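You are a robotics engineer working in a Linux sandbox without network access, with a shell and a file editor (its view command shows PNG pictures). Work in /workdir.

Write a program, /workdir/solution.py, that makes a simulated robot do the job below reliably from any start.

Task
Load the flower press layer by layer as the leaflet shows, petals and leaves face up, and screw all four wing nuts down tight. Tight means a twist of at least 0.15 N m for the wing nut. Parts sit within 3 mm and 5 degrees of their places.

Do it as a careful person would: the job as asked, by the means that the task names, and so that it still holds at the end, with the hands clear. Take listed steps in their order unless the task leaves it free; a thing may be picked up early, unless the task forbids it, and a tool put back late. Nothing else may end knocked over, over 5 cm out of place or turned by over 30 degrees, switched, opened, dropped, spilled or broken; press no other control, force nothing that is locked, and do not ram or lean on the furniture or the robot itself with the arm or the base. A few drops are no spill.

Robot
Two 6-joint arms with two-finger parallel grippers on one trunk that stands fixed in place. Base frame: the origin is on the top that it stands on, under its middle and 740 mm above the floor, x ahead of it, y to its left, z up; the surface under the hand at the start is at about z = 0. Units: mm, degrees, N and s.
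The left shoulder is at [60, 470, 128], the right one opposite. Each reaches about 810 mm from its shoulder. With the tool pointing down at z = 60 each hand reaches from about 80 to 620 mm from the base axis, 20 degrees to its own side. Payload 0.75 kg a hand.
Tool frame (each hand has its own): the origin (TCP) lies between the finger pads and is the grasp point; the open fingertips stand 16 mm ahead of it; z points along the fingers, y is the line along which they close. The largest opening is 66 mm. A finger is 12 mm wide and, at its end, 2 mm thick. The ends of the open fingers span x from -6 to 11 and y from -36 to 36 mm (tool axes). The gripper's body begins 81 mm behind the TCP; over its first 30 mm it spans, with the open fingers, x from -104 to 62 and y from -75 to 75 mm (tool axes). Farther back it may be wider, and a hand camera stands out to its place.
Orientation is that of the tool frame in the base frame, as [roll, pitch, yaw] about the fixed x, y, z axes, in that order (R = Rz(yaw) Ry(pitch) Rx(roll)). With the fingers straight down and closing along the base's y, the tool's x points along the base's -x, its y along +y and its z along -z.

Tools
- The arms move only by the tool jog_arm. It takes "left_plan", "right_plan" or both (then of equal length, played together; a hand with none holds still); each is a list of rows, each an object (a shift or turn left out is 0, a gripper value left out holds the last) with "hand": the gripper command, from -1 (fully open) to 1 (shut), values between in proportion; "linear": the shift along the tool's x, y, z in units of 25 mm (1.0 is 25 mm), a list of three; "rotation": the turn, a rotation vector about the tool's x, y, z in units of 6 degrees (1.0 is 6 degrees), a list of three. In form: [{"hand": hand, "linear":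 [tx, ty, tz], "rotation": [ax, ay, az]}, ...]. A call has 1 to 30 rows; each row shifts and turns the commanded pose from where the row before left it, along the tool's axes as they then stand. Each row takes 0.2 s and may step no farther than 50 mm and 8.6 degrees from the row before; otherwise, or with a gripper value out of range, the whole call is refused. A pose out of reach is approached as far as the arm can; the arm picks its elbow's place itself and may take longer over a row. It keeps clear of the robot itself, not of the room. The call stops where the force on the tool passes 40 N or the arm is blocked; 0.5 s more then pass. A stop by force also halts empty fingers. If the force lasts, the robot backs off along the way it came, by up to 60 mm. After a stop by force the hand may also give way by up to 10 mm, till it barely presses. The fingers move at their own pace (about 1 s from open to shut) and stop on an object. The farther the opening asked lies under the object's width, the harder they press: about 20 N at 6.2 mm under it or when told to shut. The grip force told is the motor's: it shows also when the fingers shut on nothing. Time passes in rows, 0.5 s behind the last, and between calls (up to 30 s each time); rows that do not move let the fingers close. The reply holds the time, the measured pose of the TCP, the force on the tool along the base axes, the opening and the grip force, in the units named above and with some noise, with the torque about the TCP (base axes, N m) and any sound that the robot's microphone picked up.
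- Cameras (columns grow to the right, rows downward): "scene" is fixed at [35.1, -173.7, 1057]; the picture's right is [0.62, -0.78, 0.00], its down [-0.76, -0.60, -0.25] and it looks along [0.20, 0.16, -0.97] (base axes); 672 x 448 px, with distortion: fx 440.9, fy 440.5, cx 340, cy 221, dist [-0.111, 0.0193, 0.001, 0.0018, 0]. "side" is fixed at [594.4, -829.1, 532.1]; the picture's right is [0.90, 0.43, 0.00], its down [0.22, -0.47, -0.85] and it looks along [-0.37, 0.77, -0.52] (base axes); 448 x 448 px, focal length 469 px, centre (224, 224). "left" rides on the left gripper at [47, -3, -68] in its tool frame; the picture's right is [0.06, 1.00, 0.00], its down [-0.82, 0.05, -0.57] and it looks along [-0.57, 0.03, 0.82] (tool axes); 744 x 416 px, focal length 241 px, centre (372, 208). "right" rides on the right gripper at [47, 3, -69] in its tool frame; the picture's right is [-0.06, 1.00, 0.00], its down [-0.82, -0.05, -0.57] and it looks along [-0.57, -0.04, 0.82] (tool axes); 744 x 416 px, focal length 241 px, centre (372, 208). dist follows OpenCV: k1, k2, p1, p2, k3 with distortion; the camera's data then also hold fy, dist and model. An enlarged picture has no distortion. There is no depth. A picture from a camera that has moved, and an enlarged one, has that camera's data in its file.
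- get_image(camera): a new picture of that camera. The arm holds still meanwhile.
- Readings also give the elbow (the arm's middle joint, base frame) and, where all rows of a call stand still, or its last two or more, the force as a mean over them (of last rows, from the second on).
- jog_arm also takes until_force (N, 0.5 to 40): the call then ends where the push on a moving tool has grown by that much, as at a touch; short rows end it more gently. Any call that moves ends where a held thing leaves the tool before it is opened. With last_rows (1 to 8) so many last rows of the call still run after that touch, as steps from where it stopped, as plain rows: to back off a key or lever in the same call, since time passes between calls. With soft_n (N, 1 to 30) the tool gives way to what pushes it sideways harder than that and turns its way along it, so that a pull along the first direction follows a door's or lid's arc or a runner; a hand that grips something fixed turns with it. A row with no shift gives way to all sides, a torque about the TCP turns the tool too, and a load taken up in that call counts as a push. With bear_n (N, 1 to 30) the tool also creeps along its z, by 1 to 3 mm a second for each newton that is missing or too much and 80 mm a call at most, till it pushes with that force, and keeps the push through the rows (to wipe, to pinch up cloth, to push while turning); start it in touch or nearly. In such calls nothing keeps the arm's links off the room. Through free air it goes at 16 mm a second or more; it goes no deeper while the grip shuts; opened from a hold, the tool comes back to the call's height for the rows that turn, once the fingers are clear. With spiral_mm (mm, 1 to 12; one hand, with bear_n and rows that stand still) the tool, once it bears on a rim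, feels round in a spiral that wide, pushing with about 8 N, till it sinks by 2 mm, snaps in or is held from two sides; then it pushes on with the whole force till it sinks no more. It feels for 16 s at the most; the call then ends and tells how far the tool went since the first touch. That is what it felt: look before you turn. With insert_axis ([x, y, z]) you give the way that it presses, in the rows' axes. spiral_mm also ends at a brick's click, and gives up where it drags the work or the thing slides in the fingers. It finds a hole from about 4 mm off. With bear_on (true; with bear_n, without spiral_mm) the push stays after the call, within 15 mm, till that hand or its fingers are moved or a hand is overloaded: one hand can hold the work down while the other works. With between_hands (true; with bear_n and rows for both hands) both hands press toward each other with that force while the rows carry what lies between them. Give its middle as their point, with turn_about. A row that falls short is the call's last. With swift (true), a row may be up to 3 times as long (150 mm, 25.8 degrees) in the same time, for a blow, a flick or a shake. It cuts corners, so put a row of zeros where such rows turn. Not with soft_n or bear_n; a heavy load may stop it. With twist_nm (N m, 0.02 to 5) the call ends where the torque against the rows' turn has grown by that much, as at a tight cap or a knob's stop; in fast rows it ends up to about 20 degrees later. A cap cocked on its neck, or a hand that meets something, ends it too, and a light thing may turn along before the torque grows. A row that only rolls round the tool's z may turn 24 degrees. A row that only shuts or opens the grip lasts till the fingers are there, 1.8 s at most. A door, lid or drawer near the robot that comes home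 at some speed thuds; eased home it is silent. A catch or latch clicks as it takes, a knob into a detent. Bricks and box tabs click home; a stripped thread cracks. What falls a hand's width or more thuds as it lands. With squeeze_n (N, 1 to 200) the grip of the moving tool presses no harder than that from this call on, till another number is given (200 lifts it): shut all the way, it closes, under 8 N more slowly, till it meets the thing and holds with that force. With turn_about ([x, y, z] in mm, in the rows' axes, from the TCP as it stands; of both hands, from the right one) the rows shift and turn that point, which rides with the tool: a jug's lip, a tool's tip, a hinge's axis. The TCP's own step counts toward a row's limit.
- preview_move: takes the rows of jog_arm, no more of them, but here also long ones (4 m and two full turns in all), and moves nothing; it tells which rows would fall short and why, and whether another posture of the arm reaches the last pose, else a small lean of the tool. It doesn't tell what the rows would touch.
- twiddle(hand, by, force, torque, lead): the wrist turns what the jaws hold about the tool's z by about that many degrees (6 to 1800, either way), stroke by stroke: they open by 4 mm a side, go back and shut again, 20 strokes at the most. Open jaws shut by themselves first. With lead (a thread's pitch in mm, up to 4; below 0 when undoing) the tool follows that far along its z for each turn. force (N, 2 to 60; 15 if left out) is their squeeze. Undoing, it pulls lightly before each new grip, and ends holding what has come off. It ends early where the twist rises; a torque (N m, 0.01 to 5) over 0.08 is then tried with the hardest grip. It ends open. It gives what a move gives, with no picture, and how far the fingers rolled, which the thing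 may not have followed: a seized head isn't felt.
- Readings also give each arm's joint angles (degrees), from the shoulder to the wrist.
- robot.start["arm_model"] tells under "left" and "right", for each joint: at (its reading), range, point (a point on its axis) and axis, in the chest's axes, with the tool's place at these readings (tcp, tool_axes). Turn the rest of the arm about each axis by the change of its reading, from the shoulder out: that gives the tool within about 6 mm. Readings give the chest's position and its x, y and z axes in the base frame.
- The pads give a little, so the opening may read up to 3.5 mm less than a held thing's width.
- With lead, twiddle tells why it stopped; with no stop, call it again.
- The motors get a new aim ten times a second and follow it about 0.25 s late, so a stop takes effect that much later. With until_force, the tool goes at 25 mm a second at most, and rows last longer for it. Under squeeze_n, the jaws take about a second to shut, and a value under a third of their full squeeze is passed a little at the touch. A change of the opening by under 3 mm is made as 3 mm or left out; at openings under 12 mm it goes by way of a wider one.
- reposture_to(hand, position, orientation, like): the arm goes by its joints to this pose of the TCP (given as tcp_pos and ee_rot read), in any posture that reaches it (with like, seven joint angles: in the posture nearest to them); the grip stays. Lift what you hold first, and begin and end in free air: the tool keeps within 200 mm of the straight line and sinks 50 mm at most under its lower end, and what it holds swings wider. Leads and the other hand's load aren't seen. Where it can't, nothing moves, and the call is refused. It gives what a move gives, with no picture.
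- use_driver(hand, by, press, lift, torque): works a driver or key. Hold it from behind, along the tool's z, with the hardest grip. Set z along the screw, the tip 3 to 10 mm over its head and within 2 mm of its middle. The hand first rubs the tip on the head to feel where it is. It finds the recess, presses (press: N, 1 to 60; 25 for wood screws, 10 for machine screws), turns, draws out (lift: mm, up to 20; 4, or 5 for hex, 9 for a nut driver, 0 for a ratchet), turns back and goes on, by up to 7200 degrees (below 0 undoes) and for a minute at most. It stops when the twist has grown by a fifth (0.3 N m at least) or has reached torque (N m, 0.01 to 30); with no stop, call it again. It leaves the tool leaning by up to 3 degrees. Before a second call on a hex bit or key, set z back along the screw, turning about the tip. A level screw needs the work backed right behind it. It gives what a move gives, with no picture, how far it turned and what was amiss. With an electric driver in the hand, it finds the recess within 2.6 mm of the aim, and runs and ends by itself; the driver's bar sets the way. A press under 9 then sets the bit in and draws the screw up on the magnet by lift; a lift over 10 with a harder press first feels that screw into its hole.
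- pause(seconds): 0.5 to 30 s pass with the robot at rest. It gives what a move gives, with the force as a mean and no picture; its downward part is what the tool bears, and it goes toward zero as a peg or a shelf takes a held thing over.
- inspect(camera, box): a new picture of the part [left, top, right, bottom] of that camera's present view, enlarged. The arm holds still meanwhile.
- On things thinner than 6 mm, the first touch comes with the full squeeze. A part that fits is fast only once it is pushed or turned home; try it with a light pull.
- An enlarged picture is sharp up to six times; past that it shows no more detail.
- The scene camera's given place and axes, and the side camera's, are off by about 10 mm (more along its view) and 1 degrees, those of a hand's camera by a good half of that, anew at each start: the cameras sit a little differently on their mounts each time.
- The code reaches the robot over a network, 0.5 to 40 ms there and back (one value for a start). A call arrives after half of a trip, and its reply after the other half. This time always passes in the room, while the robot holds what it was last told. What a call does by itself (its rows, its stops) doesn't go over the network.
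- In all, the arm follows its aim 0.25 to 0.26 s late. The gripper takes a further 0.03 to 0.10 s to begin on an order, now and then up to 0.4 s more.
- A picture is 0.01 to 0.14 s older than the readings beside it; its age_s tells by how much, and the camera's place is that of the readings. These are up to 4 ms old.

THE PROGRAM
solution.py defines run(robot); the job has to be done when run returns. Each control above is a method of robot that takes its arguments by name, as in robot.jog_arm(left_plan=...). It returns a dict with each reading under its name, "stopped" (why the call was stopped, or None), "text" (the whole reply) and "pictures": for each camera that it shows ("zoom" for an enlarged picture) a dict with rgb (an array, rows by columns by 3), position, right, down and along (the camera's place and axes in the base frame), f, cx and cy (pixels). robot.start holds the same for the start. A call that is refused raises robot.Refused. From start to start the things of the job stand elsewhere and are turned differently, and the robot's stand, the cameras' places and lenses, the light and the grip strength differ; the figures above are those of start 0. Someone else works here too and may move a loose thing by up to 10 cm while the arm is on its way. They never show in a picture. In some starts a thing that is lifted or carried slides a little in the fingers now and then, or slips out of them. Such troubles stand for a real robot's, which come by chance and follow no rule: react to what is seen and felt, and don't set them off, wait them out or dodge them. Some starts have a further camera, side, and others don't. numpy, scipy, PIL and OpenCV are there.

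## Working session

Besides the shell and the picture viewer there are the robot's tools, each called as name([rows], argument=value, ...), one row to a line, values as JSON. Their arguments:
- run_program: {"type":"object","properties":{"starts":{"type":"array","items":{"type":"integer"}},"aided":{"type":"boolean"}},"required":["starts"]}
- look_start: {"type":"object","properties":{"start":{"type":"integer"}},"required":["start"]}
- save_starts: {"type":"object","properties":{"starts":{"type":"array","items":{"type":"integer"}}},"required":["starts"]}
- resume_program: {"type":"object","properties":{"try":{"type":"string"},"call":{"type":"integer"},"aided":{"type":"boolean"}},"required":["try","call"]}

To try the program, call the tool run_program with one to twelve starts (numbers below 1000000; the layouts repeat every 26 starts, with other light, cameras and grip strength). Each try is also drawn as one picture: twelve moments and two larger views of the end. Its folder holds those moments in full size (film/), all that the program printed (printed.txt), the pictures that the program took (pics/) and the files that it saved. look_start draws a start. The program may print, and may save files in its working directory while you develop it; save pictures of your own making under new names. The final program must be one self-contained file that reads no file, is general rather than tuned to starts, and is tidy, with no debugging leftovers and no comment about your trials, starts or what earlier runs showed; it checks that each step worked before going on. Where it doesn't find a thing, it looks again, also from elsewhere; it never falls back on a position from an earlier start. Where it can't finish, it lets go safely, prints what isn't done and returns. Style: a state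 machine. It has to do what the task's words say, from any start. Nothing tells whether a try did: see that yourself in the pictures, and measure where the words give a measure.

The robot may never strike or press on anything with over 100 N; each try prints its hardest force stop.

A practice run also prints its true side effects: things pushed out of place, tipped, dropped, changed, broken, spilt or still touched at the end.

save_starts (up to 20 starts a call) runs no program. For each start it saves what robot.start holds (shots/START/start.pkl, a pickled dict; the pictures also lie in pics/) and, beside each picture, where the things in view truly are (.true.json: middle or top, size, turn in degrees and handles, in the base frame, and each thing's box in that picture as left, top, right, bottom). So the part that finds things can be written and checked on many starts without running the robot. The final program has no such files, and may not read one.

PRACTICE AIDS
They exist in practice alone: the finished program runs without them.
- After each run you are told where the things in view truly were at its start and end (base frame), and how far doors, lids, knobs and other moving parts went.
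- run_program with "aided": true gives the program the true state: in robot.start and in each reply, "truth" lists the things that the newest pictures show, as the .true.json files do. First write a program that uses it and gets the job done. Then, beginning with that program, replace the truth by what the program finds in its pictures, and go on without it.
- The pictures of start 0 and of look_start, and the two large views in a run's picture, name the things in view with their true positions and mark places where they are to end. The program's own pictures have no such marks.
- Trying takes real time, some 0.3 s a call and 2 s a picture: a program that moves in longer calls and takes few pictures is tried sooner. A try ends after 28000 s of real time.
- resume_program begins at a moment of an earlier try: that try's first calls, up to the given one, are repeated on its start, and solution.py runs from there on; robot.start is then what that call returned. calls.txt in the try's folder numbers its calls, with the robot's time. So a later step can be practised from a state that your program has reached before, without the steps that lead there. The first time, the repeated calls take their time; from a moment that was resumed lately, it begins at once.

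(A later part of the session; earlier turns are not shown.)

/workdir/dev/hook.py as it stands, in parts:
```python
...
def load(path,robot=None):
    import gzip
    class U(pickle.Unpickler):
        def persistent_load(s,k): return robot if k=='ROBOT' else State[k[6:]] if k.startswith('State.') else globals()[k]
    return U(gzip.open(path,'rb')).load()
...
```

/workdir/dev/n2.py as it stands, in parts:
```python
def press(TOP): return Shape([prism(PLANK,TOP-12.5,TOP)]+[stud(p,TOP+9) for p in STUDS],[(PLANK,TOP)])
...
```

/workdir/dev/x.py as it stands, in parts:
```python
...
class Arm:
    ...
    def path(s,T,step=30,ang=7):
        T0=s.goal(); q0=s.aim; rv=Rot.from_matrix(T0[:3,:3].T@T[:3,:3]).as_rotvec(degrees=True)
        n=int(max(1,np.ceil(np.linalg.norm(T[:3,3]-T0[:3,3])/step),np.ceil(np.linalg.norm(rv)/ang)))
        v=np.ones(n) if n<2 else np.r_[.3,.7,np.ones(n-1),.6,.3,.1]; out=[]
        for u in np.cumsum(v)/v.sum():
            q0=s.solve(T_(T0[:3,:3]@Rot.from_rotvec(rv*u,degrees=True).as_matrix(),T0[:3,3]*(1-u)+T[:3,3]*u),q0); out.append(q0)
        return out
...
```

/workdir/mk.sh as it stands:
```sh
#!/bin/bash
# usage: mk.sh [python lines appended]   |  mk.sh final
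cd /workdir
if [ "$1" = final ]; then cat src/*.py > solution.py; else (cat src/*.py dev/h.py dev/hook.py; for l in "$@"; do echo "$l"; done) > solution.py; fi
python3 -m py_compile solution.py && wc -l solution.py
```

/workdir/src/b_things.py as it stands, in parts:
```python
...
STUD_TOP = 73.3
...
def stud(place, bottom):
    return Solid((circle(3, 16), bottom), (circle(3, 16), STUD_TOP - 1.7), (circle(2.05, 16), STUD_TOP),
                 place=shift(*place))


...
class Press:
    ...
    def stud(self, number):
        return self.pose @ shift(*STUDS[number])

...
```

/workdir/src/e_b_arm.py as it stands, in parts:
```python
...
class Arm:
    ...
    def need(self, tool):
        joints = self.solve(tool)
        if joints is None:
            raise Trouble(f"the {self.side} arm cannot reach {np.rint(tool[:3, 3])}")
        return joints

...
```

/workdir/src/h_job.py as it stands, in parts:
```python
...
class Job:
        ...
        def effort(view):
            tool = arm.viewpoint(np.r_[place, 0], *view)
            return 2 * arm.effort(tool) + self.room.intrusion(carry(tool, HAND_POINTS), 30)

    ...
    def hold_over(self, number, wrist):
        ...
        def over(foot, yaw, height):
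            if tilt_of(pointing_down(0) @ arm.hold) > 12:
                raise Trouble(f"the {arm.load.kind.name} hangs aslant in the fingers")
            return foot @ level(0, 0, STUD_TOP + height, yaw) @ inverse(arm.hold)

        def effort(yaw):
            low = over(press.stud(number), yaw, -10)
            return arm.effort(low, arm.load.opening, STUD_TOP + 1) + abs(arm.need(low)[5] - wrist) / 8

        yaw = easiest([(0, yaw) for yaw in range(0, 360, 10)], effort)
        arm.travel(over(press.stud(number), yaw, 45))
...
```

```bash
cd /workdir && cat src/a_geometry.py src/b_things.py
```

```text
import enum
import itertools
from typing import NamedTuple

import cv2
import numpy as np
from scipy.spatial import ConvexHull
from scipy.spatial.transform import Rotation

cv2.setNumThreads(1)

# ---------------------------------------------------------------------------
# Geometry. Poses are 4 x 4 matrices; lengths are in mm, angles in degrees.
# A twist is a shift followed by a rotation vector in radians.
# ---------------------------------------------------------------------------
UP = np.array([0.0, 0.0, 1.0])
DEG = np.pi / 180


def turn(axis, angle):
    """The pose that turns by an angle about the x (0), y (1) or z (2) axis."""
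    c, s = np.cos(angle * DEG), np.sin(angle * DEG)
    i, j = (axis + 1) % 3, (axis + 2) % 3
    pose = np.eye(4)
    pose[i, i], pose[i, j], pose[j, i], pose[j, j] = c, -s, s, c
    return pose


def shift(x=0.0, y=0.0, z=0.0):
    pose = np.eye(4)
    pose[:3, 3] = x, y, z
    return pose


def level(x, y, z, yaw):
    """The pose of a thing that stands level."""
    return shift(x, y, z) @ turn(2, yaw)


def inverse(pose):
    result = np.eye(4)
    result[:3, :3] = pose[:3, :3].T
    result[:3, 3] = -pose[:3, 3] @ pose[:3, :3]
    return result


def carry(pose, points):
    return np.asarray(points, float) @ pose[:3, :3].T + pose[:3, 3]


def from_twist(twist):
    pose = shift(*twist[:3])
    pose[:3, :3] = cv2.Rodrigues(np.array(twist[3:], float))[0]
    return pose


def to_twist(pose):
    return np.r_[pose[:3, 3], Rotation.from_matrix(pose[:3, :3]).as_rotvec()]


def adjoint(pose):
    """Takes twists from a frame's own axes to those in which its pose is given."""
    axes = pose[:3, :3]
    return np.block([[axes, np.cross(pose[:3, 3], axes.T).T], [np.zeros((3, 3)), axes]])


def yaw_of(pose):
    return bearing(pose[:2, 0])


def tilt_of(pose):
    return np.arccos(np.clip(pose[2, 2], -1, 1)) / DEG


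def wrap(angle, period=360.0):
    return (angle + period / 2) % period - period / 2


def apart(a, b):
    """The horizontal distance between two poses or points."""
    a, b = (p[:2, 3] if np.ndim(p) == 2 else np.asarray(p)[:2] for p in (a, b))
    return np.hypot(*(a - b))


def bearing(vector):
    return np.arctan2(vector[1], vector[0]) / DEG


def levelled(pose, height=0):
    """Takes the tilt out of a pose, leaving its point at a height in place."""
    return level(*(carry(pose, UP * height) - UP * height), yaw_of(pose))


def pointing_down(yaw, lean=0.0):
    """A tool orientation. The camera is on the side opposite to the yaw, and a
    positive lean takes the wrist to that side too."""
    return turn(2, yaw) @ turn(1, 180 - lean)


def rectangle(a, b):
    return np.array([(a, -b), (a, b), (-a, b), (-a, -b)], float)


def circle(radius, count=32):
    angles = np.arange(count) * 2 * np.pi / count
    return radius * np.c_[np.cos(angles), np.sin(angles)]


def at_height(outline, z):
    return np.c_[outline, np.full(len(outline), z)]


class Solid:
    """A convex body, given by its outlines at several heights."""

    def __init__(self, *layers, place=np.eye(4)):
        corners = carry(place, np.vstack([at_height(*layer) for layer in layers]))
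        hull = ConvexHull(corners)
        self.corners = corners[hull.vertices]
        self.planes = np.unique(hull.equations.round(5), axis=0)

    def hides(self, eye, points, margin):
        """Tells for each point whether the body, grown by a margin, lies before it."""
        near = self.planes[:, :3] @ eye + self.planes[:, 3] - margin
        far = points @ self.planes[:, :3].T + self.planes[:, 3] - margin
        crossing = near / np.where(near == far, 1e-9, near - far)
        enter = np.where((near > 0) & (far <= 0), crossing, 0).max(1)
        leave = np.where((near <= 0) & (far > 0), crossing, 1).min(1)
        return (enter < leave) & ~((near > 0) & (far > 0)).any(1)


def prism(outline, bottom, top, place=np.eye(4)):
    return Solid((outline, bottom), (outline, top), place=place)


class Shape:
    """What a camera sees of a thing: the outlines of its convex solids, and
    rims (outline, height), which show from above. Screens hide what lies
    behind them, but their own edges do not count."""

    def __init__(self, solids, rims=(), screens=()):
        self.solids, self.screens = solids, list(screens)
        self.rims = [at_height(*rim) for rim in rims]
        self.corners = np.vstack([solid.corners for solid in solids])

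    def hides(self, eye, points, margin):
        return np.any([solid.hides(eye, points, margin) for solid in self.solids + self.screens], axis=0)


# ---------------------------------------------------------------------------
# The parts of the press, each with its origin under its middle, and the hand
# ---------------------------------------------------------------------------
STUDS = rectangle(62, 28)[[0, 2, 1, 3]]
STUD_TOP = 73.3
BASE_TOP = 22.2
RACK_TOP = 16.0
PLANK = rectangle(75, 41)
SHEET = np.array([(73, -11), (73, 11), (54, 30), (-54, 30),
                  (-73, 11), (-73, -11), (-54, -30), (54, -30)], float)
WING = np.array([(6.3, 2.8), (11.2, 4.5), (16, 11.3), (16.35, 16.2), (14, 19), (9.2, 18), (5.1, 8.9)])
OPEN = 66.0
FINGERTIP = 16.0


def ring(radius, height, bevel=0.35, place=np.eye(4)):
    return Solid((circle(radius - bevel), 0), (circle(radius), bevel),
                 (circle(radius), height - bevel), (circle(radius - bevel), height), place=place)


def stud(place, bottom):
    return Solid((circle(3, 16), bottom), (circle(3, 16), STUD_TOP - 1.7), (circle(2.05, 16), STUD_TOP),
                 place=shift(*place))


def board_solids(bottom):
    knob = Solid((circle(8), 19.5), (circle(13), 24.5), (circle(13), 34.5), (circle(8.5), 38.5), place=shift(z=bottom))
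    return [prism(PLANK, bottom, bottom + 12.7), knob]


def sheet(thickness):
    return Shape([prism(SHEET, 0, thickness)], [(SHEET, thickness)])


class Kind(NamedTuple):
    """A kind of part: its height, how wide the hand opens for it and how hard it squeezes."""
    name: str
    shape: Shape
    height: float
    opening: float
    squeeze: float


CARD = Kind("card", sheet(3), 3, OPEN, 5)
PINK = Kind("pink blotter", sheet(2), 2, OPEN, 5)
GREEN = Kind("green blotter", sheet(2), 2, OPEN, 5)
WHITE = Kind("white blotter", sheet(2), 2, OPEN, 5)
PAD = Kind("pad", sheet(5), 5, OPEN, 5)
BOARD = Kind("top board", Shape(board_solids(0), [(PLANK, 12.7)]), 12.5, 50, 200)
COLLAR = Kind("collar", Shape([ring(9, 9)], [(circle(8.65), 9), (circle(4.5), 9)]), 9, 38, 12)
NUT = Kind("wing nut", Shape([ring(7.05, 9.1)] + [prism(WING, -1.45, 1.45, turn(2, side) @ turn(0, 90))
                                                  for side in (0, 180)]), 19, 42, 12)
SHEETS = (CARD, PINK, GREEN, WHITE, PAD)
LEAFLET = (CARD, PINK, CARD, GREEN, CARD, WHITE, CARD, PAD, BOARD)
BASE = Shape([prism(PLANK, 0, 8.7), prism(PLANK, 8.7, BASE_TOP)] + [stud(place, BASE_TOP) for place in STUDS],
             [(PLANK, BASE_TOP)])


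RADIUS = {COLLAR: 9, NUT: 7.05}


def lying(kind, x, y, heading):
    """The pose of a collar or wing nut that lies on the table, its axis along a heading."""
    return level(x, y, RADIUS[kind], heading) @ turn(2, 90) @ turn(0, 90)


class Part:
    """A loose part, and where it was last seen."""

    def __init__(self, kind, pose):
        self.kind, self.pose = kind, pose

    @property
    def shape(self):
        return self.kind.shape

    @property
    def lies(self):
        return tilt_of(self.pose) > 45

    @property
    def opening(self):
        return 50 if self.lies and self.kind is NUT else self.kind.opening

    @property
    def frame(self):
        """The frame that grips refer to: level, unless the part rests aslant."""
        if self.lies:
            return level(*self.pose[:2, 3], 0, bearing(self.pose[:2, 2]))
        return self.pose if self.kind in LEAFLET and tilt_of(self.pose) > 3 else levelled(self.pose)


class Press:
    """The base and what is on it. Collars and nuts are kept by the number of their stud."""

    def __init__(self, layers=()):
        self.pose = None
        self.layers, self.collars, self.nuts = list(layers), set(), {}

    @property
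    def wanted(self):
        """The kind of part that goes on next, if there is one."""
        if BOARD not in self.layers:
            return LEAFLET[len(self.layers)]
        return COLLAR if len(self.collars) < 4 else NUT if len(self.nuts) < 4 else None

    @property
    def top(self):
        return BASE_TOP + sum(kind.height for kind in self.layers)

    def stud(self, number):
        return self.pose @ shift(*STUDS[number])

    @property
    def shape(self):
        if not self.layers:
            return BASE
        if BOARD not in self.layers:
            return Shape(BASE.solids, [(PLANK, BASE_TOP)], [prism(SHEET * [1.01, 1.03], BASE_TOP, self.top)])
        under = self.top - BOARD.height
        screens = [prism(SHEET, BASE_TOP, under)]
        screens += [ring(10, 9, place=shift(*STUDS[k], self.top)) for k in self.collars]
        screens += [ring(17, 26, place=shift(*STUDS[k], self.top + COLLAR.height)) for k in self.nuts]
        return Shape(BASE.solids[:2] + [stud(place, self.top) for place in STUDS] + board_solids(under),
                     [(PLANK, self.top)], screens)


def fingers(gap, with_roots=False):
    """The fingers in the tool's frame."""
    def section(back, front, inner, outer, side):
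        return np.array([(x, side * (gap / 2 + y)) for x in (back, front) for y in (inner, outer)])

    solids = [Solid((section(-1.0, 8.8, 0, 1.8, side), FINGERTIP), (section(-17.7, 15.1, 4.3, 29.5, side), -30))
              for side in (1, -1)]
    if with_roots:
        solids += [prism(section(-30, 20, 6, 120, side), -58, -27) for side in (1, -1)]
    return Shape(solids)


def lattice(pitch, *sections):
    """Points that fill a body given by its sections (z, x from and to, y from and to)."""
    def spaced(first, last):
        return np.linspace(first, last, 2 + int(np.max(np.abs(np.subtract(last, first))) // pitch))

    return np.array([(x, y, z) for first, last in zip(sections, sections[1:]) for z, *box in spaced(first, last)
                     for x in spaced(*box[:2]) for y in spaced(*box[2:])])


FINGER_POINTS = np.vstack([lattice(4.5, (16, -1, 9, 0, 2), (-5, -10, 12, 2, 15)),
                           lattice(9, (-5, -10, 12, 2, 15), (-30, -22, 18, 4, 30))])
HAND_POINTS = np.vstack([lattice(18, (-32, -22, 22, -62, 62), (-70, -22, 22, -62, 62)),
                         lattice(18, (-75, -30, 30, -75, 75), (-105, -30, 30, -75, 75)),
                         lattice(18, (-68, 35, 64, -15, 15), (-98, 35, 64, -15, 15)),
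                         lattice(18, (-88, -122, -112, -24, 24), (-115, -137, -50, -24, 24), (-150, -100, -45, -24, 24)),
                         lattice(30, (-110, -40, 40, -40, 40), (-250, -40, 40, -40, 40))])


def finger_points(gap):
    return np.vstack([(FINGER_POINTS + [0, gap / 2, 0]) * [1, side, 1] for side in (1, -1)])


def pinch(height, yaw, lean, depth):
    """A grip whose fingertips reach a depth past a point above a part's origin."""
    return shift(z=height) @ pointing_down(yaw, lean) @ shift(-4, 0, depth - FINGERTIP)


def layer_grip(kind):
    """Sheets are taken by their long edges, the board by its knob."""
    return pinch(27, 90, -12, 7) if kind is BOARD else pinch(kind.height / 2, 0, -22, 3.5)


def side_grip(kind, yaw, lean):
    """A grip on a lying collar or nut, with the fingertips just clear of the table.
    Across its axis, a nut is taken by its wing tips."""
    along = 14 if kind is NUT and yaw % 180 == 0 else 4.5
    grip = shift(along, 0, RADIUS[kind]) @ pointing_down(yaw, lean) @ shift(-4 - lean / 14, 0, -10)
    lowest = carry(grip, finger_points(0))[:, 2].min()
    return grip @ shift(z=(lowest - 0.8) / np.cos(lean * DEG))


def body_grip(yaw, height, lean=0):
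    """A grip on the body of an upright nut, with its wings between the fingers."""
    return shift(z=height + lean / 8) @ pointing_down(yaw, lean) @ shift(-1.5, 0, -FINGERTIP)


def upright_grip(kind, yaw, lean):
    return pinch(4.5, yaw, lean, 3) if kind is COLLAR else body_grip(yaw, 1.5, lean)


def tipping_grip(kind):
    """The grip from which the wrist can tip a lying part upright."""
    return side_grip(kind, 0, -28)
```

```bash
cd /workdir && sed -n 292,306p src/h_job.py; cat dev/h.py dev/hook.py dev/l0.py dev/sub.py; cat src/g_plan.py
```

```text
        """Brings the next collar or nut to where, and as, it can be taken from straight above."""
        self.set_aside(self.next_part(), [self.press.pose])
        return State.CHOOSE

    def set_collar(self):
        arm, press = self.arm, self.press
        number = min(set(range(4)) - press.collars)
        part = self.next_part()
        self.pick(part, self.choose_grip(part))
        for _ in range(3):
            foot, tool = self.hold_over(number, 0)
            arm.lower(shift(z=press.top + 4 - STUD_TOP - 6) @ tool, 4)
            self.check_load()
            middle = carry(inverse(foot) @ arm.carried, UP * 4.5)
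            if apart(middle, UP) < 3 and middle[2] < STUD_TOP - 1:
import pickle,os,sys,time,glob
np.set_printoptions(precision=2,suppress=True,linewidth=200)
def D(t): return t*[1,1,1,1/DEG,1/DEG,1/DEG]
class Proxy:
    """counts calls, keeps newest truth"""
    def __init__(s,r,n=0): s.r=r; s.n=n; s.start=r.start; s.Refused=r.Refused; s.truth=r.start.get('truth'); s.t=r.start.get('t',0); s.last=None
    def __getattr__(s,k):
        f=getattr(s.r,k)
        def g(**a):
            s.n+=1; x=f(**a); s.t=x.get('t',s.t); s.last=x
            with open('log.txt','a') as o:
                sd='left' if ('left_plan' in a or a.get('hand')=='left' or a.get('camera')=='left') else 'right'
                extra=[l for l in x['text'].split('\n') if not l.startswith(('t:','left_','right_','chest','left joints','right joints','stops so far'))]
                print(s.n,k,s.t,sd,len(a.get(sd+'_plan',[])),{u:v for u,v in a.items() if not u.endswith('plan') and u not in('box','like','orientation','position','camera')},*[x.get(sd+u,'') for u in('_tcp_pos','_joint angles','_wrist_force','_torque','_finger_gap','_grip_force')],*(extra if k not in('inspect','get_image') else []),file=o)
            if x.get('truth') is not None and x.get('pictures'): s.truth=x['truth']
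            if x.get('stopped') and 'held thing' not in x['stopped']: print(f'   [{s.n}] {k} stopped:',x['stopped'][:150])
            if x.get('sound') or 'ound' in x['text'].replace('round','').replace('found',''): print(f'   [{s.n}] sound:',[l for l in x['text'].split('\n') if 'ound' in l])
            return x
        return g
def _named(): return {id(v):k for k,v in globals().items() if isinstance(v,Shape) or (isinstance(v,type) and v.__module__==Shape.__module__)}
def dump(obj,path):
    N=_named()
    class P(pickle.Pickler):
        def persistent_id(s,o):
            if isinstance(o,Proxy): return 'ROBOT'
            return N.get(id(o))
    with open(path,'wb') as f: P(f,4).dump(obj)
def load(path,robot=None):
    class U(pickle.Unpickler):
        def persistent_load(s,k): return robot if k=='ROBOT' else globals()[k]
    return U(open(path,'rb')).load()
def overlay(fit,text=''):
    im=np.ascontiguousarray(fit.shot.rgb[...,::-1]).copy()
    if fit.count>=12:
        for p,o in zip(fit.shot.pixels(carry(fit.view,fit.edges.points)),fit.hits): cv2.circle(im,tuple(np.round(p*16).astype(int)),14,(0,255,0) if o else (0,0,255),-1,cv2.LINE_AA,4)
    cv2.putText(im,f'{text} s={fit.score:.2f} n={fit.count}',(3,410),0,.6,(255,0,255),2)
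    return im
def P6(T): return '(%.1f %.1f %.1f y%.1f t%.1f)'%(*T[:3,3],yaw_of(T),tilt_of(T))
def keep(robot,fit,text):
    os.makedirs('ov',exist_ok=True); cv2.imwrite(f'ov/{robot.n:04d}_{text}.jpg',overlay(fit,text))
    print(f'  [{robot.n}] {text} s={fit.score:.2f} n={fit.count} {P6(fit.pose)}')
def true_of(robot,name,pose):
    c=[t for t in robot.truth or [] if name in t['name']]
    if not c: return None
    t=min(c,key=lambda t:np.hypot(*(np.array(t['centre'][:2])-pose[:2,3])))
    return {k:v for k,v in t.items() if k not in('box','size')}


# ======== development hooks ========
STOP_AT=None
def _named(): return {id(v):k for k,v in globals().items() if isinstance(v,(Shape,Kind)) or (isinstance(v,type) and v.__module__==Shape.__module__)}
def dump(obj,path):
    N=_named()
    class P(pickle.Pickler):
        def persistent_id(s,o):
            if isinstance(o,Proxy): return 'ROBOT'
            if isinstance(o,State): return 'State.'+o.name
            return N.get(id(o))
    import gzip
    with gzip.open(path,'wb',1) as f: P(f,4).dump(obj)
def load(path,robot=None):
    import gzip
    class U(pickle.Unpickler):
        def persistent_load(s,k): return robot if k=='ROBOT' else State[k[6:]] if k.startswith('State.') else globals()[k]
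    return U(gzip.open(path,'rb')).load()
def LOG(*a):
    with open('trace.txt','a') as o: print(f'[{JOB.robot.n} {JOB.robot.t:.0f}s]',*a,file=o)
def _shape_name(sh):
    for k in (CARD,PINK,GREEN,WHITE,PAD,BOARD,COLLAR,NUT):
        if k.shape is sh: return k.name.replace(' ','_')
    return 'press' if len(sh.solids)>3 else 'stud' if len(sh.solids)==1 else 'fingers'
JOB=None
def install(job):
    global JOB; JOB=job
    os.makedirs('ov',exist_ok=True); os.makedirs('st',exist_ok=True); os.makedirs('sh',exist_ok=True)
    best={}
    def flush():
        for (n,name),(f,who) in best.items():
            cv2.imwrite(f'ov/{n:04d}_{name}.jpg',overlay(f,f'{n} {who} {name}'))
            with open('trace.txt','a') as o: print(f'    [{n}] {who} {name} s={f.score:.2f} n={f.count} {P6(f.pose)}',getattr(f,'looks',''),file=o)
        best.clear()
    init=Fit.__init__
    def fit_init(s,shot,shape,guess,*a,**k):
        init(s,shot,shape,guess,*a,**k); key=(shot.n,_shape_name(shape))
        fr=sys._getframe(1)
        while fr.f_code.co_name in('<genexpr>','best_fit','attempt','fit_wood','spot'): fr=fr.f_back
        if key not in best or s.score>=best[key][0].score or fr.f_code.co_name=='spot_stud': best[key]=(s,fr.f_code.co_name)
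    Fit.__init__=fit_init
    shoot=Arm.shoot
    def arm_shoot(a,*x,**k):
        flush(); s=shoot(a,*x,**k); s.n=job.robot.n
        with open(f'sh/{s.n:04d}.pkl','wb') as f: pickle.dump(dict(n=s.n,side=a.side,joints=s.joints,camera=s.camera,focal=s.focal,middle=s.middle,gap=a.gap,tool=a.tool,state=job.state.name,box=k.get('box'),truth=job.robot.truth,png=cv2.imencode('.jpg',s.rgb,[1,97,cv2.IMWRITE_JPEG_SAMPLING_FACTOR,cv2.IMWRITE_JPEG_SAMPLING_FACTOR_444])[1]),f)
        return s
    Arm.shoot=arm_shoot
    def wrapstate(st):
        f=getattr(Job,st.name.lower())
        def g(self):
            flush()
            if st is not State.CHOOSE:
                LOG('==',st.name,self.arm.side,'L%d C%d N%d'%(len(self.press.layers),len(self.press.collars),len(self.press.nuts)),P6(self.press.pose) if self.press.pose is not None else '')
                dump(self,f'st/{self.robot.n:04d}_{st.name}.pkl')
                if STOP_AT and STOP_AT(self): print('stop at',st.name,self.robot.n,self.robot.t); return State.DONE
            try: return f(self)
            except Trouble as e: flush(); LOG('!! TROUBLE',e); print(f'[{self.robot.n}]',end=' '); raise
            finally:
                flush()
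                if st is State.SURVEY: LOG('parts',*[f'{p.kind.name}{P6(p.pose)}' for p in self.parts if (p.kind in SHEETS)==(self.arm is self.left)])
                if st is State.CALIBRATE: LOG('misfits',np.round(self.calibration.misfits),self.arm.body.errors)
        setattr(Job,st.name.lower(),g)
    for st in State:
        if st is not State.DONE: wrapstate(st)
RESUME=None; FIX=None
def run(robot):
    if RESUME:
        n=int(os.path.basename(RESUME)[:4]); robot=Proxy(robot,n); job=load(RESUME,robot); job.mind(); job.troubles=[]; FIX and FIX(job)
    else: robot=Proxy(robot); job=Job(robot)
    install(job); job.run(); print('calls',robot.n,'time',robot.t)
def load_shot(path):
    d=pickle.load(open(path,'rb'))
    rgb=cv2.imdecode(d['png'],1)
    s=Shot(dict(rgb=rgb,f=d['focal'],cx=d['middle'][0]+.5,cy=d['middle'][1]+.5),d['joints'],d['camera'])
    s.cover(fingers(d['gap'],True),d['tool'],1); s.n=d['n']; s.d=d
    return s
def shots_of(run,state,side=None):
    for f in sorted(glob.glob(f'/workdir/runs/{run}/sh/*.pkl')):
        d=pickle.load(open(f,'rb'))
        if d['state']==state and side in (None,d['side']): yield f
def sub(path,*pairs):
    path='/workdir/src/'+path
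    s=open(path).read()
    for a,b in zip(pairs[::2],pairs[1::2]):
        assert s.count(a)==1,(path,s.count(a),a)
        s=s.replace(a,b)
    open(path,'w').write(s)
def between(path,a,b,new):
    path='/workdir/src/'+path
    s=open(path).read(); i=s.index(a); j=s.index(b,i+1) if b else len(s)
    open(path,'w').write(s[:i]+new+s[j:])


# ---------------------------------------------------------------------------
# Choosing among ways to do a thing, and where the press should stand
# ---------------------------------------------------------------------------
PLANK_EDGE = at_height(np.vstack([PLANK, outline_points(PLANK, 12)[0]]), 0)


def easiest(options, effort, limit=80):
    """Of options (bias, choice), the choice with the least bias plus effort."""
    least, best = limit, None
    for bias, choice in sorted(options, key=lambda option: option[0]):
        if bias >= least:
            break
        cost = bias + effort(choice)
        if cost < least:
            least, best = cost, choice
    if best is None:
        raise Trouble("there is no room for the hand")
    return best


def awkwardness(pose, with_left, margin=0):
    """By how many mm the press stands too far for exact work, or too near the mast."""
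    studs = carry(pose, at_height(STUDS, 0))
    cost = (max(0, max(apart(stud, SHOULDERS["right"]) for stud in studs) - 515 + margin)
            + 3 * max(0, 170 + margin - min(apart(stud, MAST) for stud in studs)))
    if with_left:
        cost += min(max(0, apart(carry(pose, [75 * end, 0, 0]), SHOULDERS["left"]) - 520 + margin)
                    + 3 * max(0, 70 + margin - apart(carry(pose, [170 * end, 0, 0]), MAST)) for end in (1, -1))
    return cost


class Pull:
    """One stud is pulled straight to a point, and the press trails it."""

    TRAIL = 126.0

    def __init__(self, pose, number, station):
        self.number = number
        self.start, self.end = (carry(place, [*STUDS[number], 0]) for place in (pose, station))
        way, length = self.end - self.start, apart(self.start, self.end)
        first = wrap(bearing(self.start - pose[:3, 3]) - bearing(way))
        self.path = []
        for share in np.linspace(0, 1, 2 + int(length / 15))[1:]:
            angle = 2 * np.arctan(np.tan(first * DEG / 2) * np.exp(-share * length / self.TRAIL)) / DEG
            self.path.append(level(*(self.start + way * share), yaw_of(pose) + angle - first) @ shift(*-STUDS[number]))
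        self.length, self.arm, self.grip = length, None, None

    def choose_grip(self, arms, height):
        """Returns the effort of the best grip. The stud only holds if the fingers close along the pull."""
        grips = [(arm, pinch(height, bearing(self.end - self.start) + side, lean, 4), abs(lean) / 10)
                 for arm in arms for side in (90, -90) for lean in (0, 20, -20)]
        efforts = [bias + max(arm.effort(shift(*point) @ grip, floor=STUD_TOP + 1) for point in (self.start, self.end))
                   for arm, grip, bias in grips]
        self.arm, self.grip, _ = grips[np.argmin(efforts)]
        return min(efforts)


def plan_drag(press, arms, parts, stuck, with_left):
    """The best pulls that take the press to a better place, and the parts in their
    way or close to that place. Parts that are stuck cannot be taken away."""
    room, plans, options = arms[0].room, {}, []

    def clearance(pose):
        return room.at(room.space, carry(pose, PLANK_EDGE)).min()

    margin, present = min(16, clearance(press.pose) - 1), awkwardness(press.pose, with_left, 10)
    for x, y, swing in itertools.product(range(180, 361, 15), range(-200, 21, 15), range(-90, 91, 15)):
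        station = level(x, y, 0, yaw_of(press.pose) + swing)
        cost = awkwardness(station, with_left, 10)
        if cost < present - 5 and clearance(station) > margin:
            cost += max(0, 45 - room.at(room.space, carry(station, at_height(STUDS, 0))).min())
            options += [(cost + apart(station, press.pose) / 30 + abs(swing) / 15, (station, k)) for k in range(4)]

    def effort(option):
        station, number = option
        pulls = [Pull(press.pose, number, station)]
        while len(pulls) < 3:
            pull = max((Pull(pulls[-1].path[-1], k, station) for k in range(4)), key=lambda pull: pull.length)
            if pull.length < 10:
                break
            pulls.append(pull)
        path = [pose for pull in pulls for pose in pull.path]
        if (pulls[0].length < 10 or min(map(clearance, path)) < margin
                or any(in_the_way(part, path, 8) for part in stuck)):
            return np.inf
        plans[id(option)] = pulls, [part for part in parts if part not in stuck
                                    and (in_the_way(part, path, 18) or in_the_way(part, path[-1:], 35))]
        return (sum(2 + pull.choose_grip(arms, press.top + 15) / 3 for pull in pulls)
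                + 3 * len(plans[id(option)][1]) + max(0, awkwardness(path[-1], with_left) - awkwardness(station, with_left)))

    return plans[id(easiest(options, effort, 300))]


def in_the_way(part, path, margin):
    """Whether a part is too near the press somewhere on a path."""
    points = carry(part.pose, PLANK_EDGE if part.kind is BOARD else part.shape.corners)
    return any(np.maximum(abs(carry(inverse(pose), points)[:, :2]) - PLANK[1], 0).sum(1).min() < margin for pose in path)
```

```bash
cd /workdir && python3 - <<'E'
import sys; sys.path.insert(0,'dev'); from sub import *
sub('h_job.py', """            low = over(press.stud(number), yaw, -10)
            return arm.effort(low, arm.load.opening, STUD_TOP + 1) + abs(arm.need(low)[5] - wrist) / 8
""", """            low = over(press.stud(number), yaw, -10)
            cost = arm.effort(low, arm.load.opening, STUD_TOP + 1)
            return cost if np.isinf(cost) else cost + abs(arm.need(low)[5] - wrist) / 8
""")
E
./mk.sh 'RESUME="/workdir/runs/040_start8/st/0466_SET_COLLAR.pkl"' 'STOP_AT=lambda j: len(j.troubles)>1'
```

```text
2054 solution.py
```

resume_program(try="040_start8", call=466, aided=true)

```text
start 8: the program ran to its end; ended at 1253 s after 277 calls; force stops 0; side effects: press nut is still touched; press nut is still touched; picture: runs/042_start8/film.png
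truly, at the start (base frame, mm): press base middle [286.0, -48.0, 37.0], turned -14.0 degrees; press card middle [259.0, 142.0, 18.0], turned 0.0 degrees; blotter middle [432.0, 237.0, 17.0], turned 0.0 degrees; press card middle [256.0, 232.0, 18.0], turned 2.0 degrees; blotter middle [427.0, 417.0, 17.0], turned 3.0 degrees; press card middle [253.0, 322.0, 18.0], turned 3.0 degrees; blotter middle [435.0, 147.0, 17.0], turned 3.0 degrees; press card middle [251.0, 412.0, 18.0], turned 0.0 degrees; press pad middle [429.0, 327.0, 19.0], turned 2.0 degrees; top board middle [541.0, -328.0, 19.0], turned 137.0 degrees; collar middle [479.0, 22.0, 5.0], turned -23.0 degrees; collar middle [396.0, -289.0, 5.0], turned -84.0 degrees; collar middle [244.0, -176.0, 5.0], turned 137.0 degrees; collar middle [367.0, -250.0, 5.0], turned 50.0 degrees; wing nut middle [303.0, -144.0, 7.0], turned 99.0 degrees; wing nut middle [277.0, -239.0, 7.0], turned 60.0 degrees
truly, at the end (base frame, mm): press base middle [256.0, -57.0, 37.0], turned -22.0 degrees; press card middle [257.0, -57.0, 24.0], turned 157.0 degrees; blotter middle [257.0, -56.0, 26.0], turned -23.0 degrees; press card middle [256.0, -58.0, 29.0], turned 158.0 degrees; blotter middle [256.0, -57.0, 31.0], turned -22.0 degrees; press card middle [257.0, -57.0, 33.0], turned 157.0 degrees; blotter middle [256.0, -56.0, 36.0], turned -23.0 degrees; top board middle [255.0, -57.0, 64.0], turned -22.0 degrees; collar middle [188.0, -60.0, 61.0], turned 68.0 degrees; collar middle [324.0, -55.0, 61.0], turned -25.0 degrees; collar middle [209.0, -7.0, 61.0], turned -172.0 degrees; collar middle [302.0, -106.0, 61.0], turned 102.0 degrees; wing nut middle [209.0, -7.0, 80.0], turned 113.0 degrees; wing nut middle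 [208.0, -10.0, 92.0], turned 75.0 degrees; wing nut middle [283.0, -302.0, 7.0], turned -79.0 degrees; wing nut middle [209.0, -334.0, 7.0], turned 5.0 degrees
[667] START_NUT: stopped in row 22 (right hand): the held thing left the tool; the commanded pose is now the measured one
[743] START_NUT: the wing nut is not in the fingers as it should be
stop at RECOVER 743 1253.3
calls 743 time 1253.3
```

```bash
cd /workdir && cat runs/042_start8/trace.txt | cut -c1-170 | head -150
```

```text
[466 835s] == SET_COLLAR right L9 C0 N0 (272.3 -57.7 -1.6 y148.7 t0.0)
    [469] pick collar s=0.74 n=217 (247.5 -175.0 0.1 y-0.0 t0.4) 
    [471] pick collar s=0.89 n=310 (247.6 -175.1 0.3 y-0.0 t0.4) 
    [476] check_load collar s=0.98 n=183 (245.5 -179.8 11.5 y0.0 t1.5) 
    [479] check_load collar s=0.96 n=186 (232.5 -7.0 112.9 y38.2 t0.4) 
    [480] sight press s=0.84 n=238 (271.7 -58.1 -1.4 y148.7 t0.2) 
    [484] sight press s=0.89 n=223 (271.7 -58.0 -1.3 y148.8 t0.2) 
    [485] spot_stud stud s=0.52 n=59 (233.0 -1.5 -1.3 y148.8 t0.0) 
    [486] check_load collar s=0.96 n=188 (232.3 -1.7 100.2 y38.8 t0.2) 
    [490] check_load collar s=0.96 n=186 (232.9 -1.7 60.7 y38.9 t0.5) 
    [493] set_collar collar s=0.94 n=312 (232.7 -1.3 55.9 y148.8 t0.4) 
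[493 869s] == SET_COLLAR right L9 C1 N0 (271.6 -57.7 -1.3 y148.8 t0.0)
    [497] pick collar s=0.68 n=256 (370.8 -248.8 1.7 y-0.0 t0.3) 
    [499] pick collar s=0.82 n=355 (370.9 -248.8 2.2 y0.0 t0.3) 
    [504] check_load collar s=0.97 n=211 (366.8 -252.4 12.5 y0.1 t1.8) 
    [507] check_load collar s=0.96 n=175 (307.1 -119.2 112.8 y48.4 t0.9) 
    [508] sight press s=0.89 n=366 (272.5 -56.5 -1.0 y148.8 t0.6) 
    [511] sight press s=0.86 n=381 (272.5 -56.8 -1.2 y148.8 t0.5) 
    [512] spot_stud stud s=0.51 n=65 (310.2 -112.9 -1.3 y148.8 t0.0) 
    [513] check_load collar s=0.95 n=177 (310.3 -112.4 100.6 y48.6 t0.2) 
    [517] check_load collar s=0.93 n=177 (311.0 -112.7 60.5 y49.0 t2.1) 
    [520] set_collar collar s=0.89 n=299 (311.0 -112.4 56.9 y148.8 t0.3) 
[520 904s] == FETCH_PART right L9 C2 N0 (271.9 -57.1 -1.2 y148.8 t0.0)
    [524] pick collar s=0.77 n=229 (482.5 24.3 2.1 y0.0 t0.2) 
    [526] pick collar s=0.95 n=329 (482.5 23.8 2.4 y-0.0 t0.3) 
    [531] check_load collar s=0.97 n=210 (480.5 18.2 2.5 y-0.1 t0.2) 
    [535] check_load collar s=0.95 n=239 (386.1 -177.6 29.1 y59.9 t1.7) 
[539 933s] == SET_COLLAR right L9 C2 N0 (271.9 -57.1 -1.2 y148.8 t0.0)
    [542] pick collar s=0.82 n=217 (387.3 -176.3 1.6 y59.7 t0.3) 
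    [545] pick collar s=0.92 n=305 (387.0 -176.5 2.3 y59.7 t0.6) 
    [550] check_load collar s=0.98 n=179 (382.7 -180.0 7.6 y60.0 t1.9) 
    [553] check_load collar s=0.98 n=184 (201.9 -53.9 103.7 y68.7 t1.5) 
    [554] sight press s=0.69 n=342 (272.4 -57.3 -1.7 y149.0 t0.7) 
    [557] sight press s=0.68 n=358 (272.3 -57.7 -1.8 y149.0 t0.6) 
    [558] spot_stud stud s=0.52 n=66 (204.0 -50.0 -1.8 y149.0 t0.0) 
    [559] check_load collar s=0.98 n=186 (204.0 -49.3 99.2 y68.8 t0.2) 
    [563] check_load collar s=0.96 n=188 (204.8 -48.9 60.9 y68.9 t8.2) 
    [567] check_load collar s=0.98 n=185 (201.2 -54.5 112.2 y69.0 t0.4) 
    [568] sight press s=0.86 n=331 (270.4 -60.2 -1.7 y151.5 t0.6) 
    [571] sight press s=0.86 n=329 (270.7 -60.3 -1.9 y151.5 t0.5) 
    [572] spot_stud stud s=0.00 n=0 (202.3 -55.5 -1.9 y151.5 t0.0) 
    [573] check_load collar s=0.97 n=184 (201.8 -55.6 100.6 y71.5 t0.1) 
    [581] check_load collar s=0.96 n=185 (202.1 -55.2 59.2 y71.6 t0.5) 
    [584] set_collar collar s=0.92 n=315 (201.9 -55.3 55.8 y151.5 t0.4) 
[584 995s] == SET_COLLAR right L9 C3 N0 (270.1 -60.5 -1.9 y151.5 t0.0)
    [588] pick collar s=0.71 n=256 (400.0 -286.8 2.1 y-0.0 t0.2) 
    [595] pick collar s=0.88 n=354 (399.9 -286.9 2.3 y-0.0 t0.3) 
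    [600] check_load collar s=0.98 n=218 (396.1 -290.2 11.6 y0.0 t1.6) 
    [603] check_load collar s=0.95 n=183 (337.4 -70.9 110.6 y50.9 t0.4) 
    [604] sight press s=0.92 n=190 (270.2 -59.9 -0.9 y151.5 t0.5) 
    [608] sight press s=0.93 n=180 (270.1 -59.6 -1.0 y151.5 t0.5) 
    [609] spot_stud stud s=0.51 n=61 (337.5 -64.0 -1.0 y151.5 t0.0) 
    [610] check_load collar s=0.95 n=181 (337.9 -64.9 100.8 y51.4 t0.1) 
    [614] check_load collar s=0.93 n=184 (337.2 -63.4 61.2 y51.4 t0.2) 
    [617] set_collar collar s=0.90 n=302 (336.9 -63.3 57.0 y151.5 t0.3) 
[617 1043s] == FETCH_PART right L9 C4 N0 (269.7 -59.2 -1.0 y151.5 t0.0)
    [621] pick wing_nut s=0.82 n=155 (292.0 -170.1 6.6 y49.7 t87.1) 
    [623] pick wing_nut s=0.89 n=204 (291.4 -170.7 7.1 y51.6 t89.1) 
    [628] check_load wing_nut s=0.88 n=148 (287.3 -173.7 15.8 y51.9 t90.2) 
    [633] check_load wing_nut s=0.87 n=240 (337.4 -203.0 27.0 y-175.2 t19.3) 
[637 1077s] == START_NUT right L9 C4 N0 (269.7 -59.2 -1.0 y151.5 t0.0)
    [640] pick wing_nut s=0.80 n=135 (340.2 -202.5 -0.9 y174.6 t0.6) 
    [643] pick wing_nut s=0.89 n=167 (339.9 -202.6 -0.8 y174.2 t1.1) 
    [648] check_load wing_nut s=0.88 n=119 (335.5 -207.2 10.4 y174.7 t1.7) 
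    [651] check_load wing_nut s=0.93 n=126 (228.0 -9.7 114.9 y-178.3 t0.6) 
    [652] sight press s=0.75 n=201 (270.5 -59.6 -0.9 y151.5 t0.6) 
    [655] sight press s=0.80 n=190 (270.4 -59.7 -1.4 y151.5 t0.7) 
    [656] spot_stud stud s=0.38 n=71 (228.8 -6.0 -1.4 y151.5 t0.0) 
    [657] check_load wing_nut s=0.86 n=124 (228.0 -4.9 101.2 y-178.4 t1.4) 
    [664] check_load wing_nut s=0.68 n=129 (230.2 0.1 68.0 y-91.9 t24.5) 
[667 1131s] !! TROUBLE stopped in row 22 (right hand): the held thing left the tool; the commanded pose is now the measured one
[667 1131s] == RECOVER right L9 C4 N0 (269.6 -60.0 -1.4 y151.5 t0.0)
[670 1134s] == FIND_PRESS right L9 C4 N0 (269.6 -60.0 -1.4 y151.5 t0.0)
    [673] find_press press s=0.89 n=476 (257.9 -55.3 -2.3 y157.3 t0.6) 
[673 1137s] == SURVEY right L9 C4 N0 (257.9 -55.3 0.0 y157.3 t0.0)
    [676] fit_small_part collar s=0.44 n=70 (208.6 -332.4 8.9 y93.8 t91.1) 
    [676] fit_small_part wing_nut s=0.68 n=147 (210.0 -322.6 6.8 y6.4 t85.6) 
    [677] fit_small_part collar s=0.33 n=158 (276.8 -238.3 -0.1 y-0.0 t0.0) 
    [677] fit_small_part wing_nut s=0.87 n=120 (271.8 -232.6 6.9 y60.1 t89.3) 
    [678] fit_small_part collar s=0.45 n=58 (286.0 -298.0 8.9 y105.0 t87.2) 
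    [678] fit_small_part wing_nut s=0.70 n=122 (296.0 -298.2 7.0 y-79.1 t91.6) 
[692 1161s] parts wing nut(210.0 -322.6 6.8 y6.4 t85.6) wing nut(271.8 -232.6 6.9 y60.1 t89.3) wing nut(296.0 -298.2 7.0 y-79.1 t91.6)
[692 1161s] == FETCH_PART right L9 C4 N0 (257.9 -55.3 0.0 y157.3 t0.0)
    [694] pick wing_nut s=0.85 n=158 (272.4 -233.0 6.2 y59.1 t88.8) 
    [697] pick wing_nut s=0.94 n=222 (272.5 -233.3 6.9 y59.3 t88.7) 
    [702] check_load wing_nut s=0.90 n=155 (267.1 -236.2 20.0 y59.9 t89.9) 
    [707] check_load wing_nut s=0.97 n=242 (267.8 -220.1 26.9 y-147.0 t22.0) 
[711 1194s] == START_NUT right L9 C4 N0 (257.9 -55.3 0.0 y157.3 t0.0)
    [714] pick wing_nut s=0.69 n=116 (268.3 -219.8 -0.2 y-145.9 t0.1) 
    [718] pick wing_nut s=0.79 n=154 (268.5 -220.5 0.0 y-146.0 t0.4) 
    [723] check_load wing_nut s=0.90 n=109 (266.8 -222.9 12.2 y-146.7 t1.8) 
    [727] check_load wing_nut s=0.93 n=124 (213.1 -8.3 115.5 y-2.3 t1.0) 
    [728] sight press s=0.87 n=207 (258.7 -56.9 -1.7 y157.1 t0.3) 
    [732] sight press s=0.64 n=187 (259.2 -56.3 -0.6 y157.2 t0.5) 
    [733] spot_stud stud s=0.37 n=29 (212.5 -6.3 -0.6 y157.2 t0.0) 
    [734] check_load wing_nut s=0.83 n=122 (211.8 -6.5 99.3 y-2.6 t0.2) 
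    [743] check_load wing_nut s=0.62 n=122 (209.8 -8.6 78.0 y90.3 t14.8) 
[743 1253s] !! TROUBLE the wing nut is not in the fingers as it should be
[743 1253s] == RECOVER right L9 C4 N0 (258.6 -56.1 -0.6 y157.2 t0.0)
```

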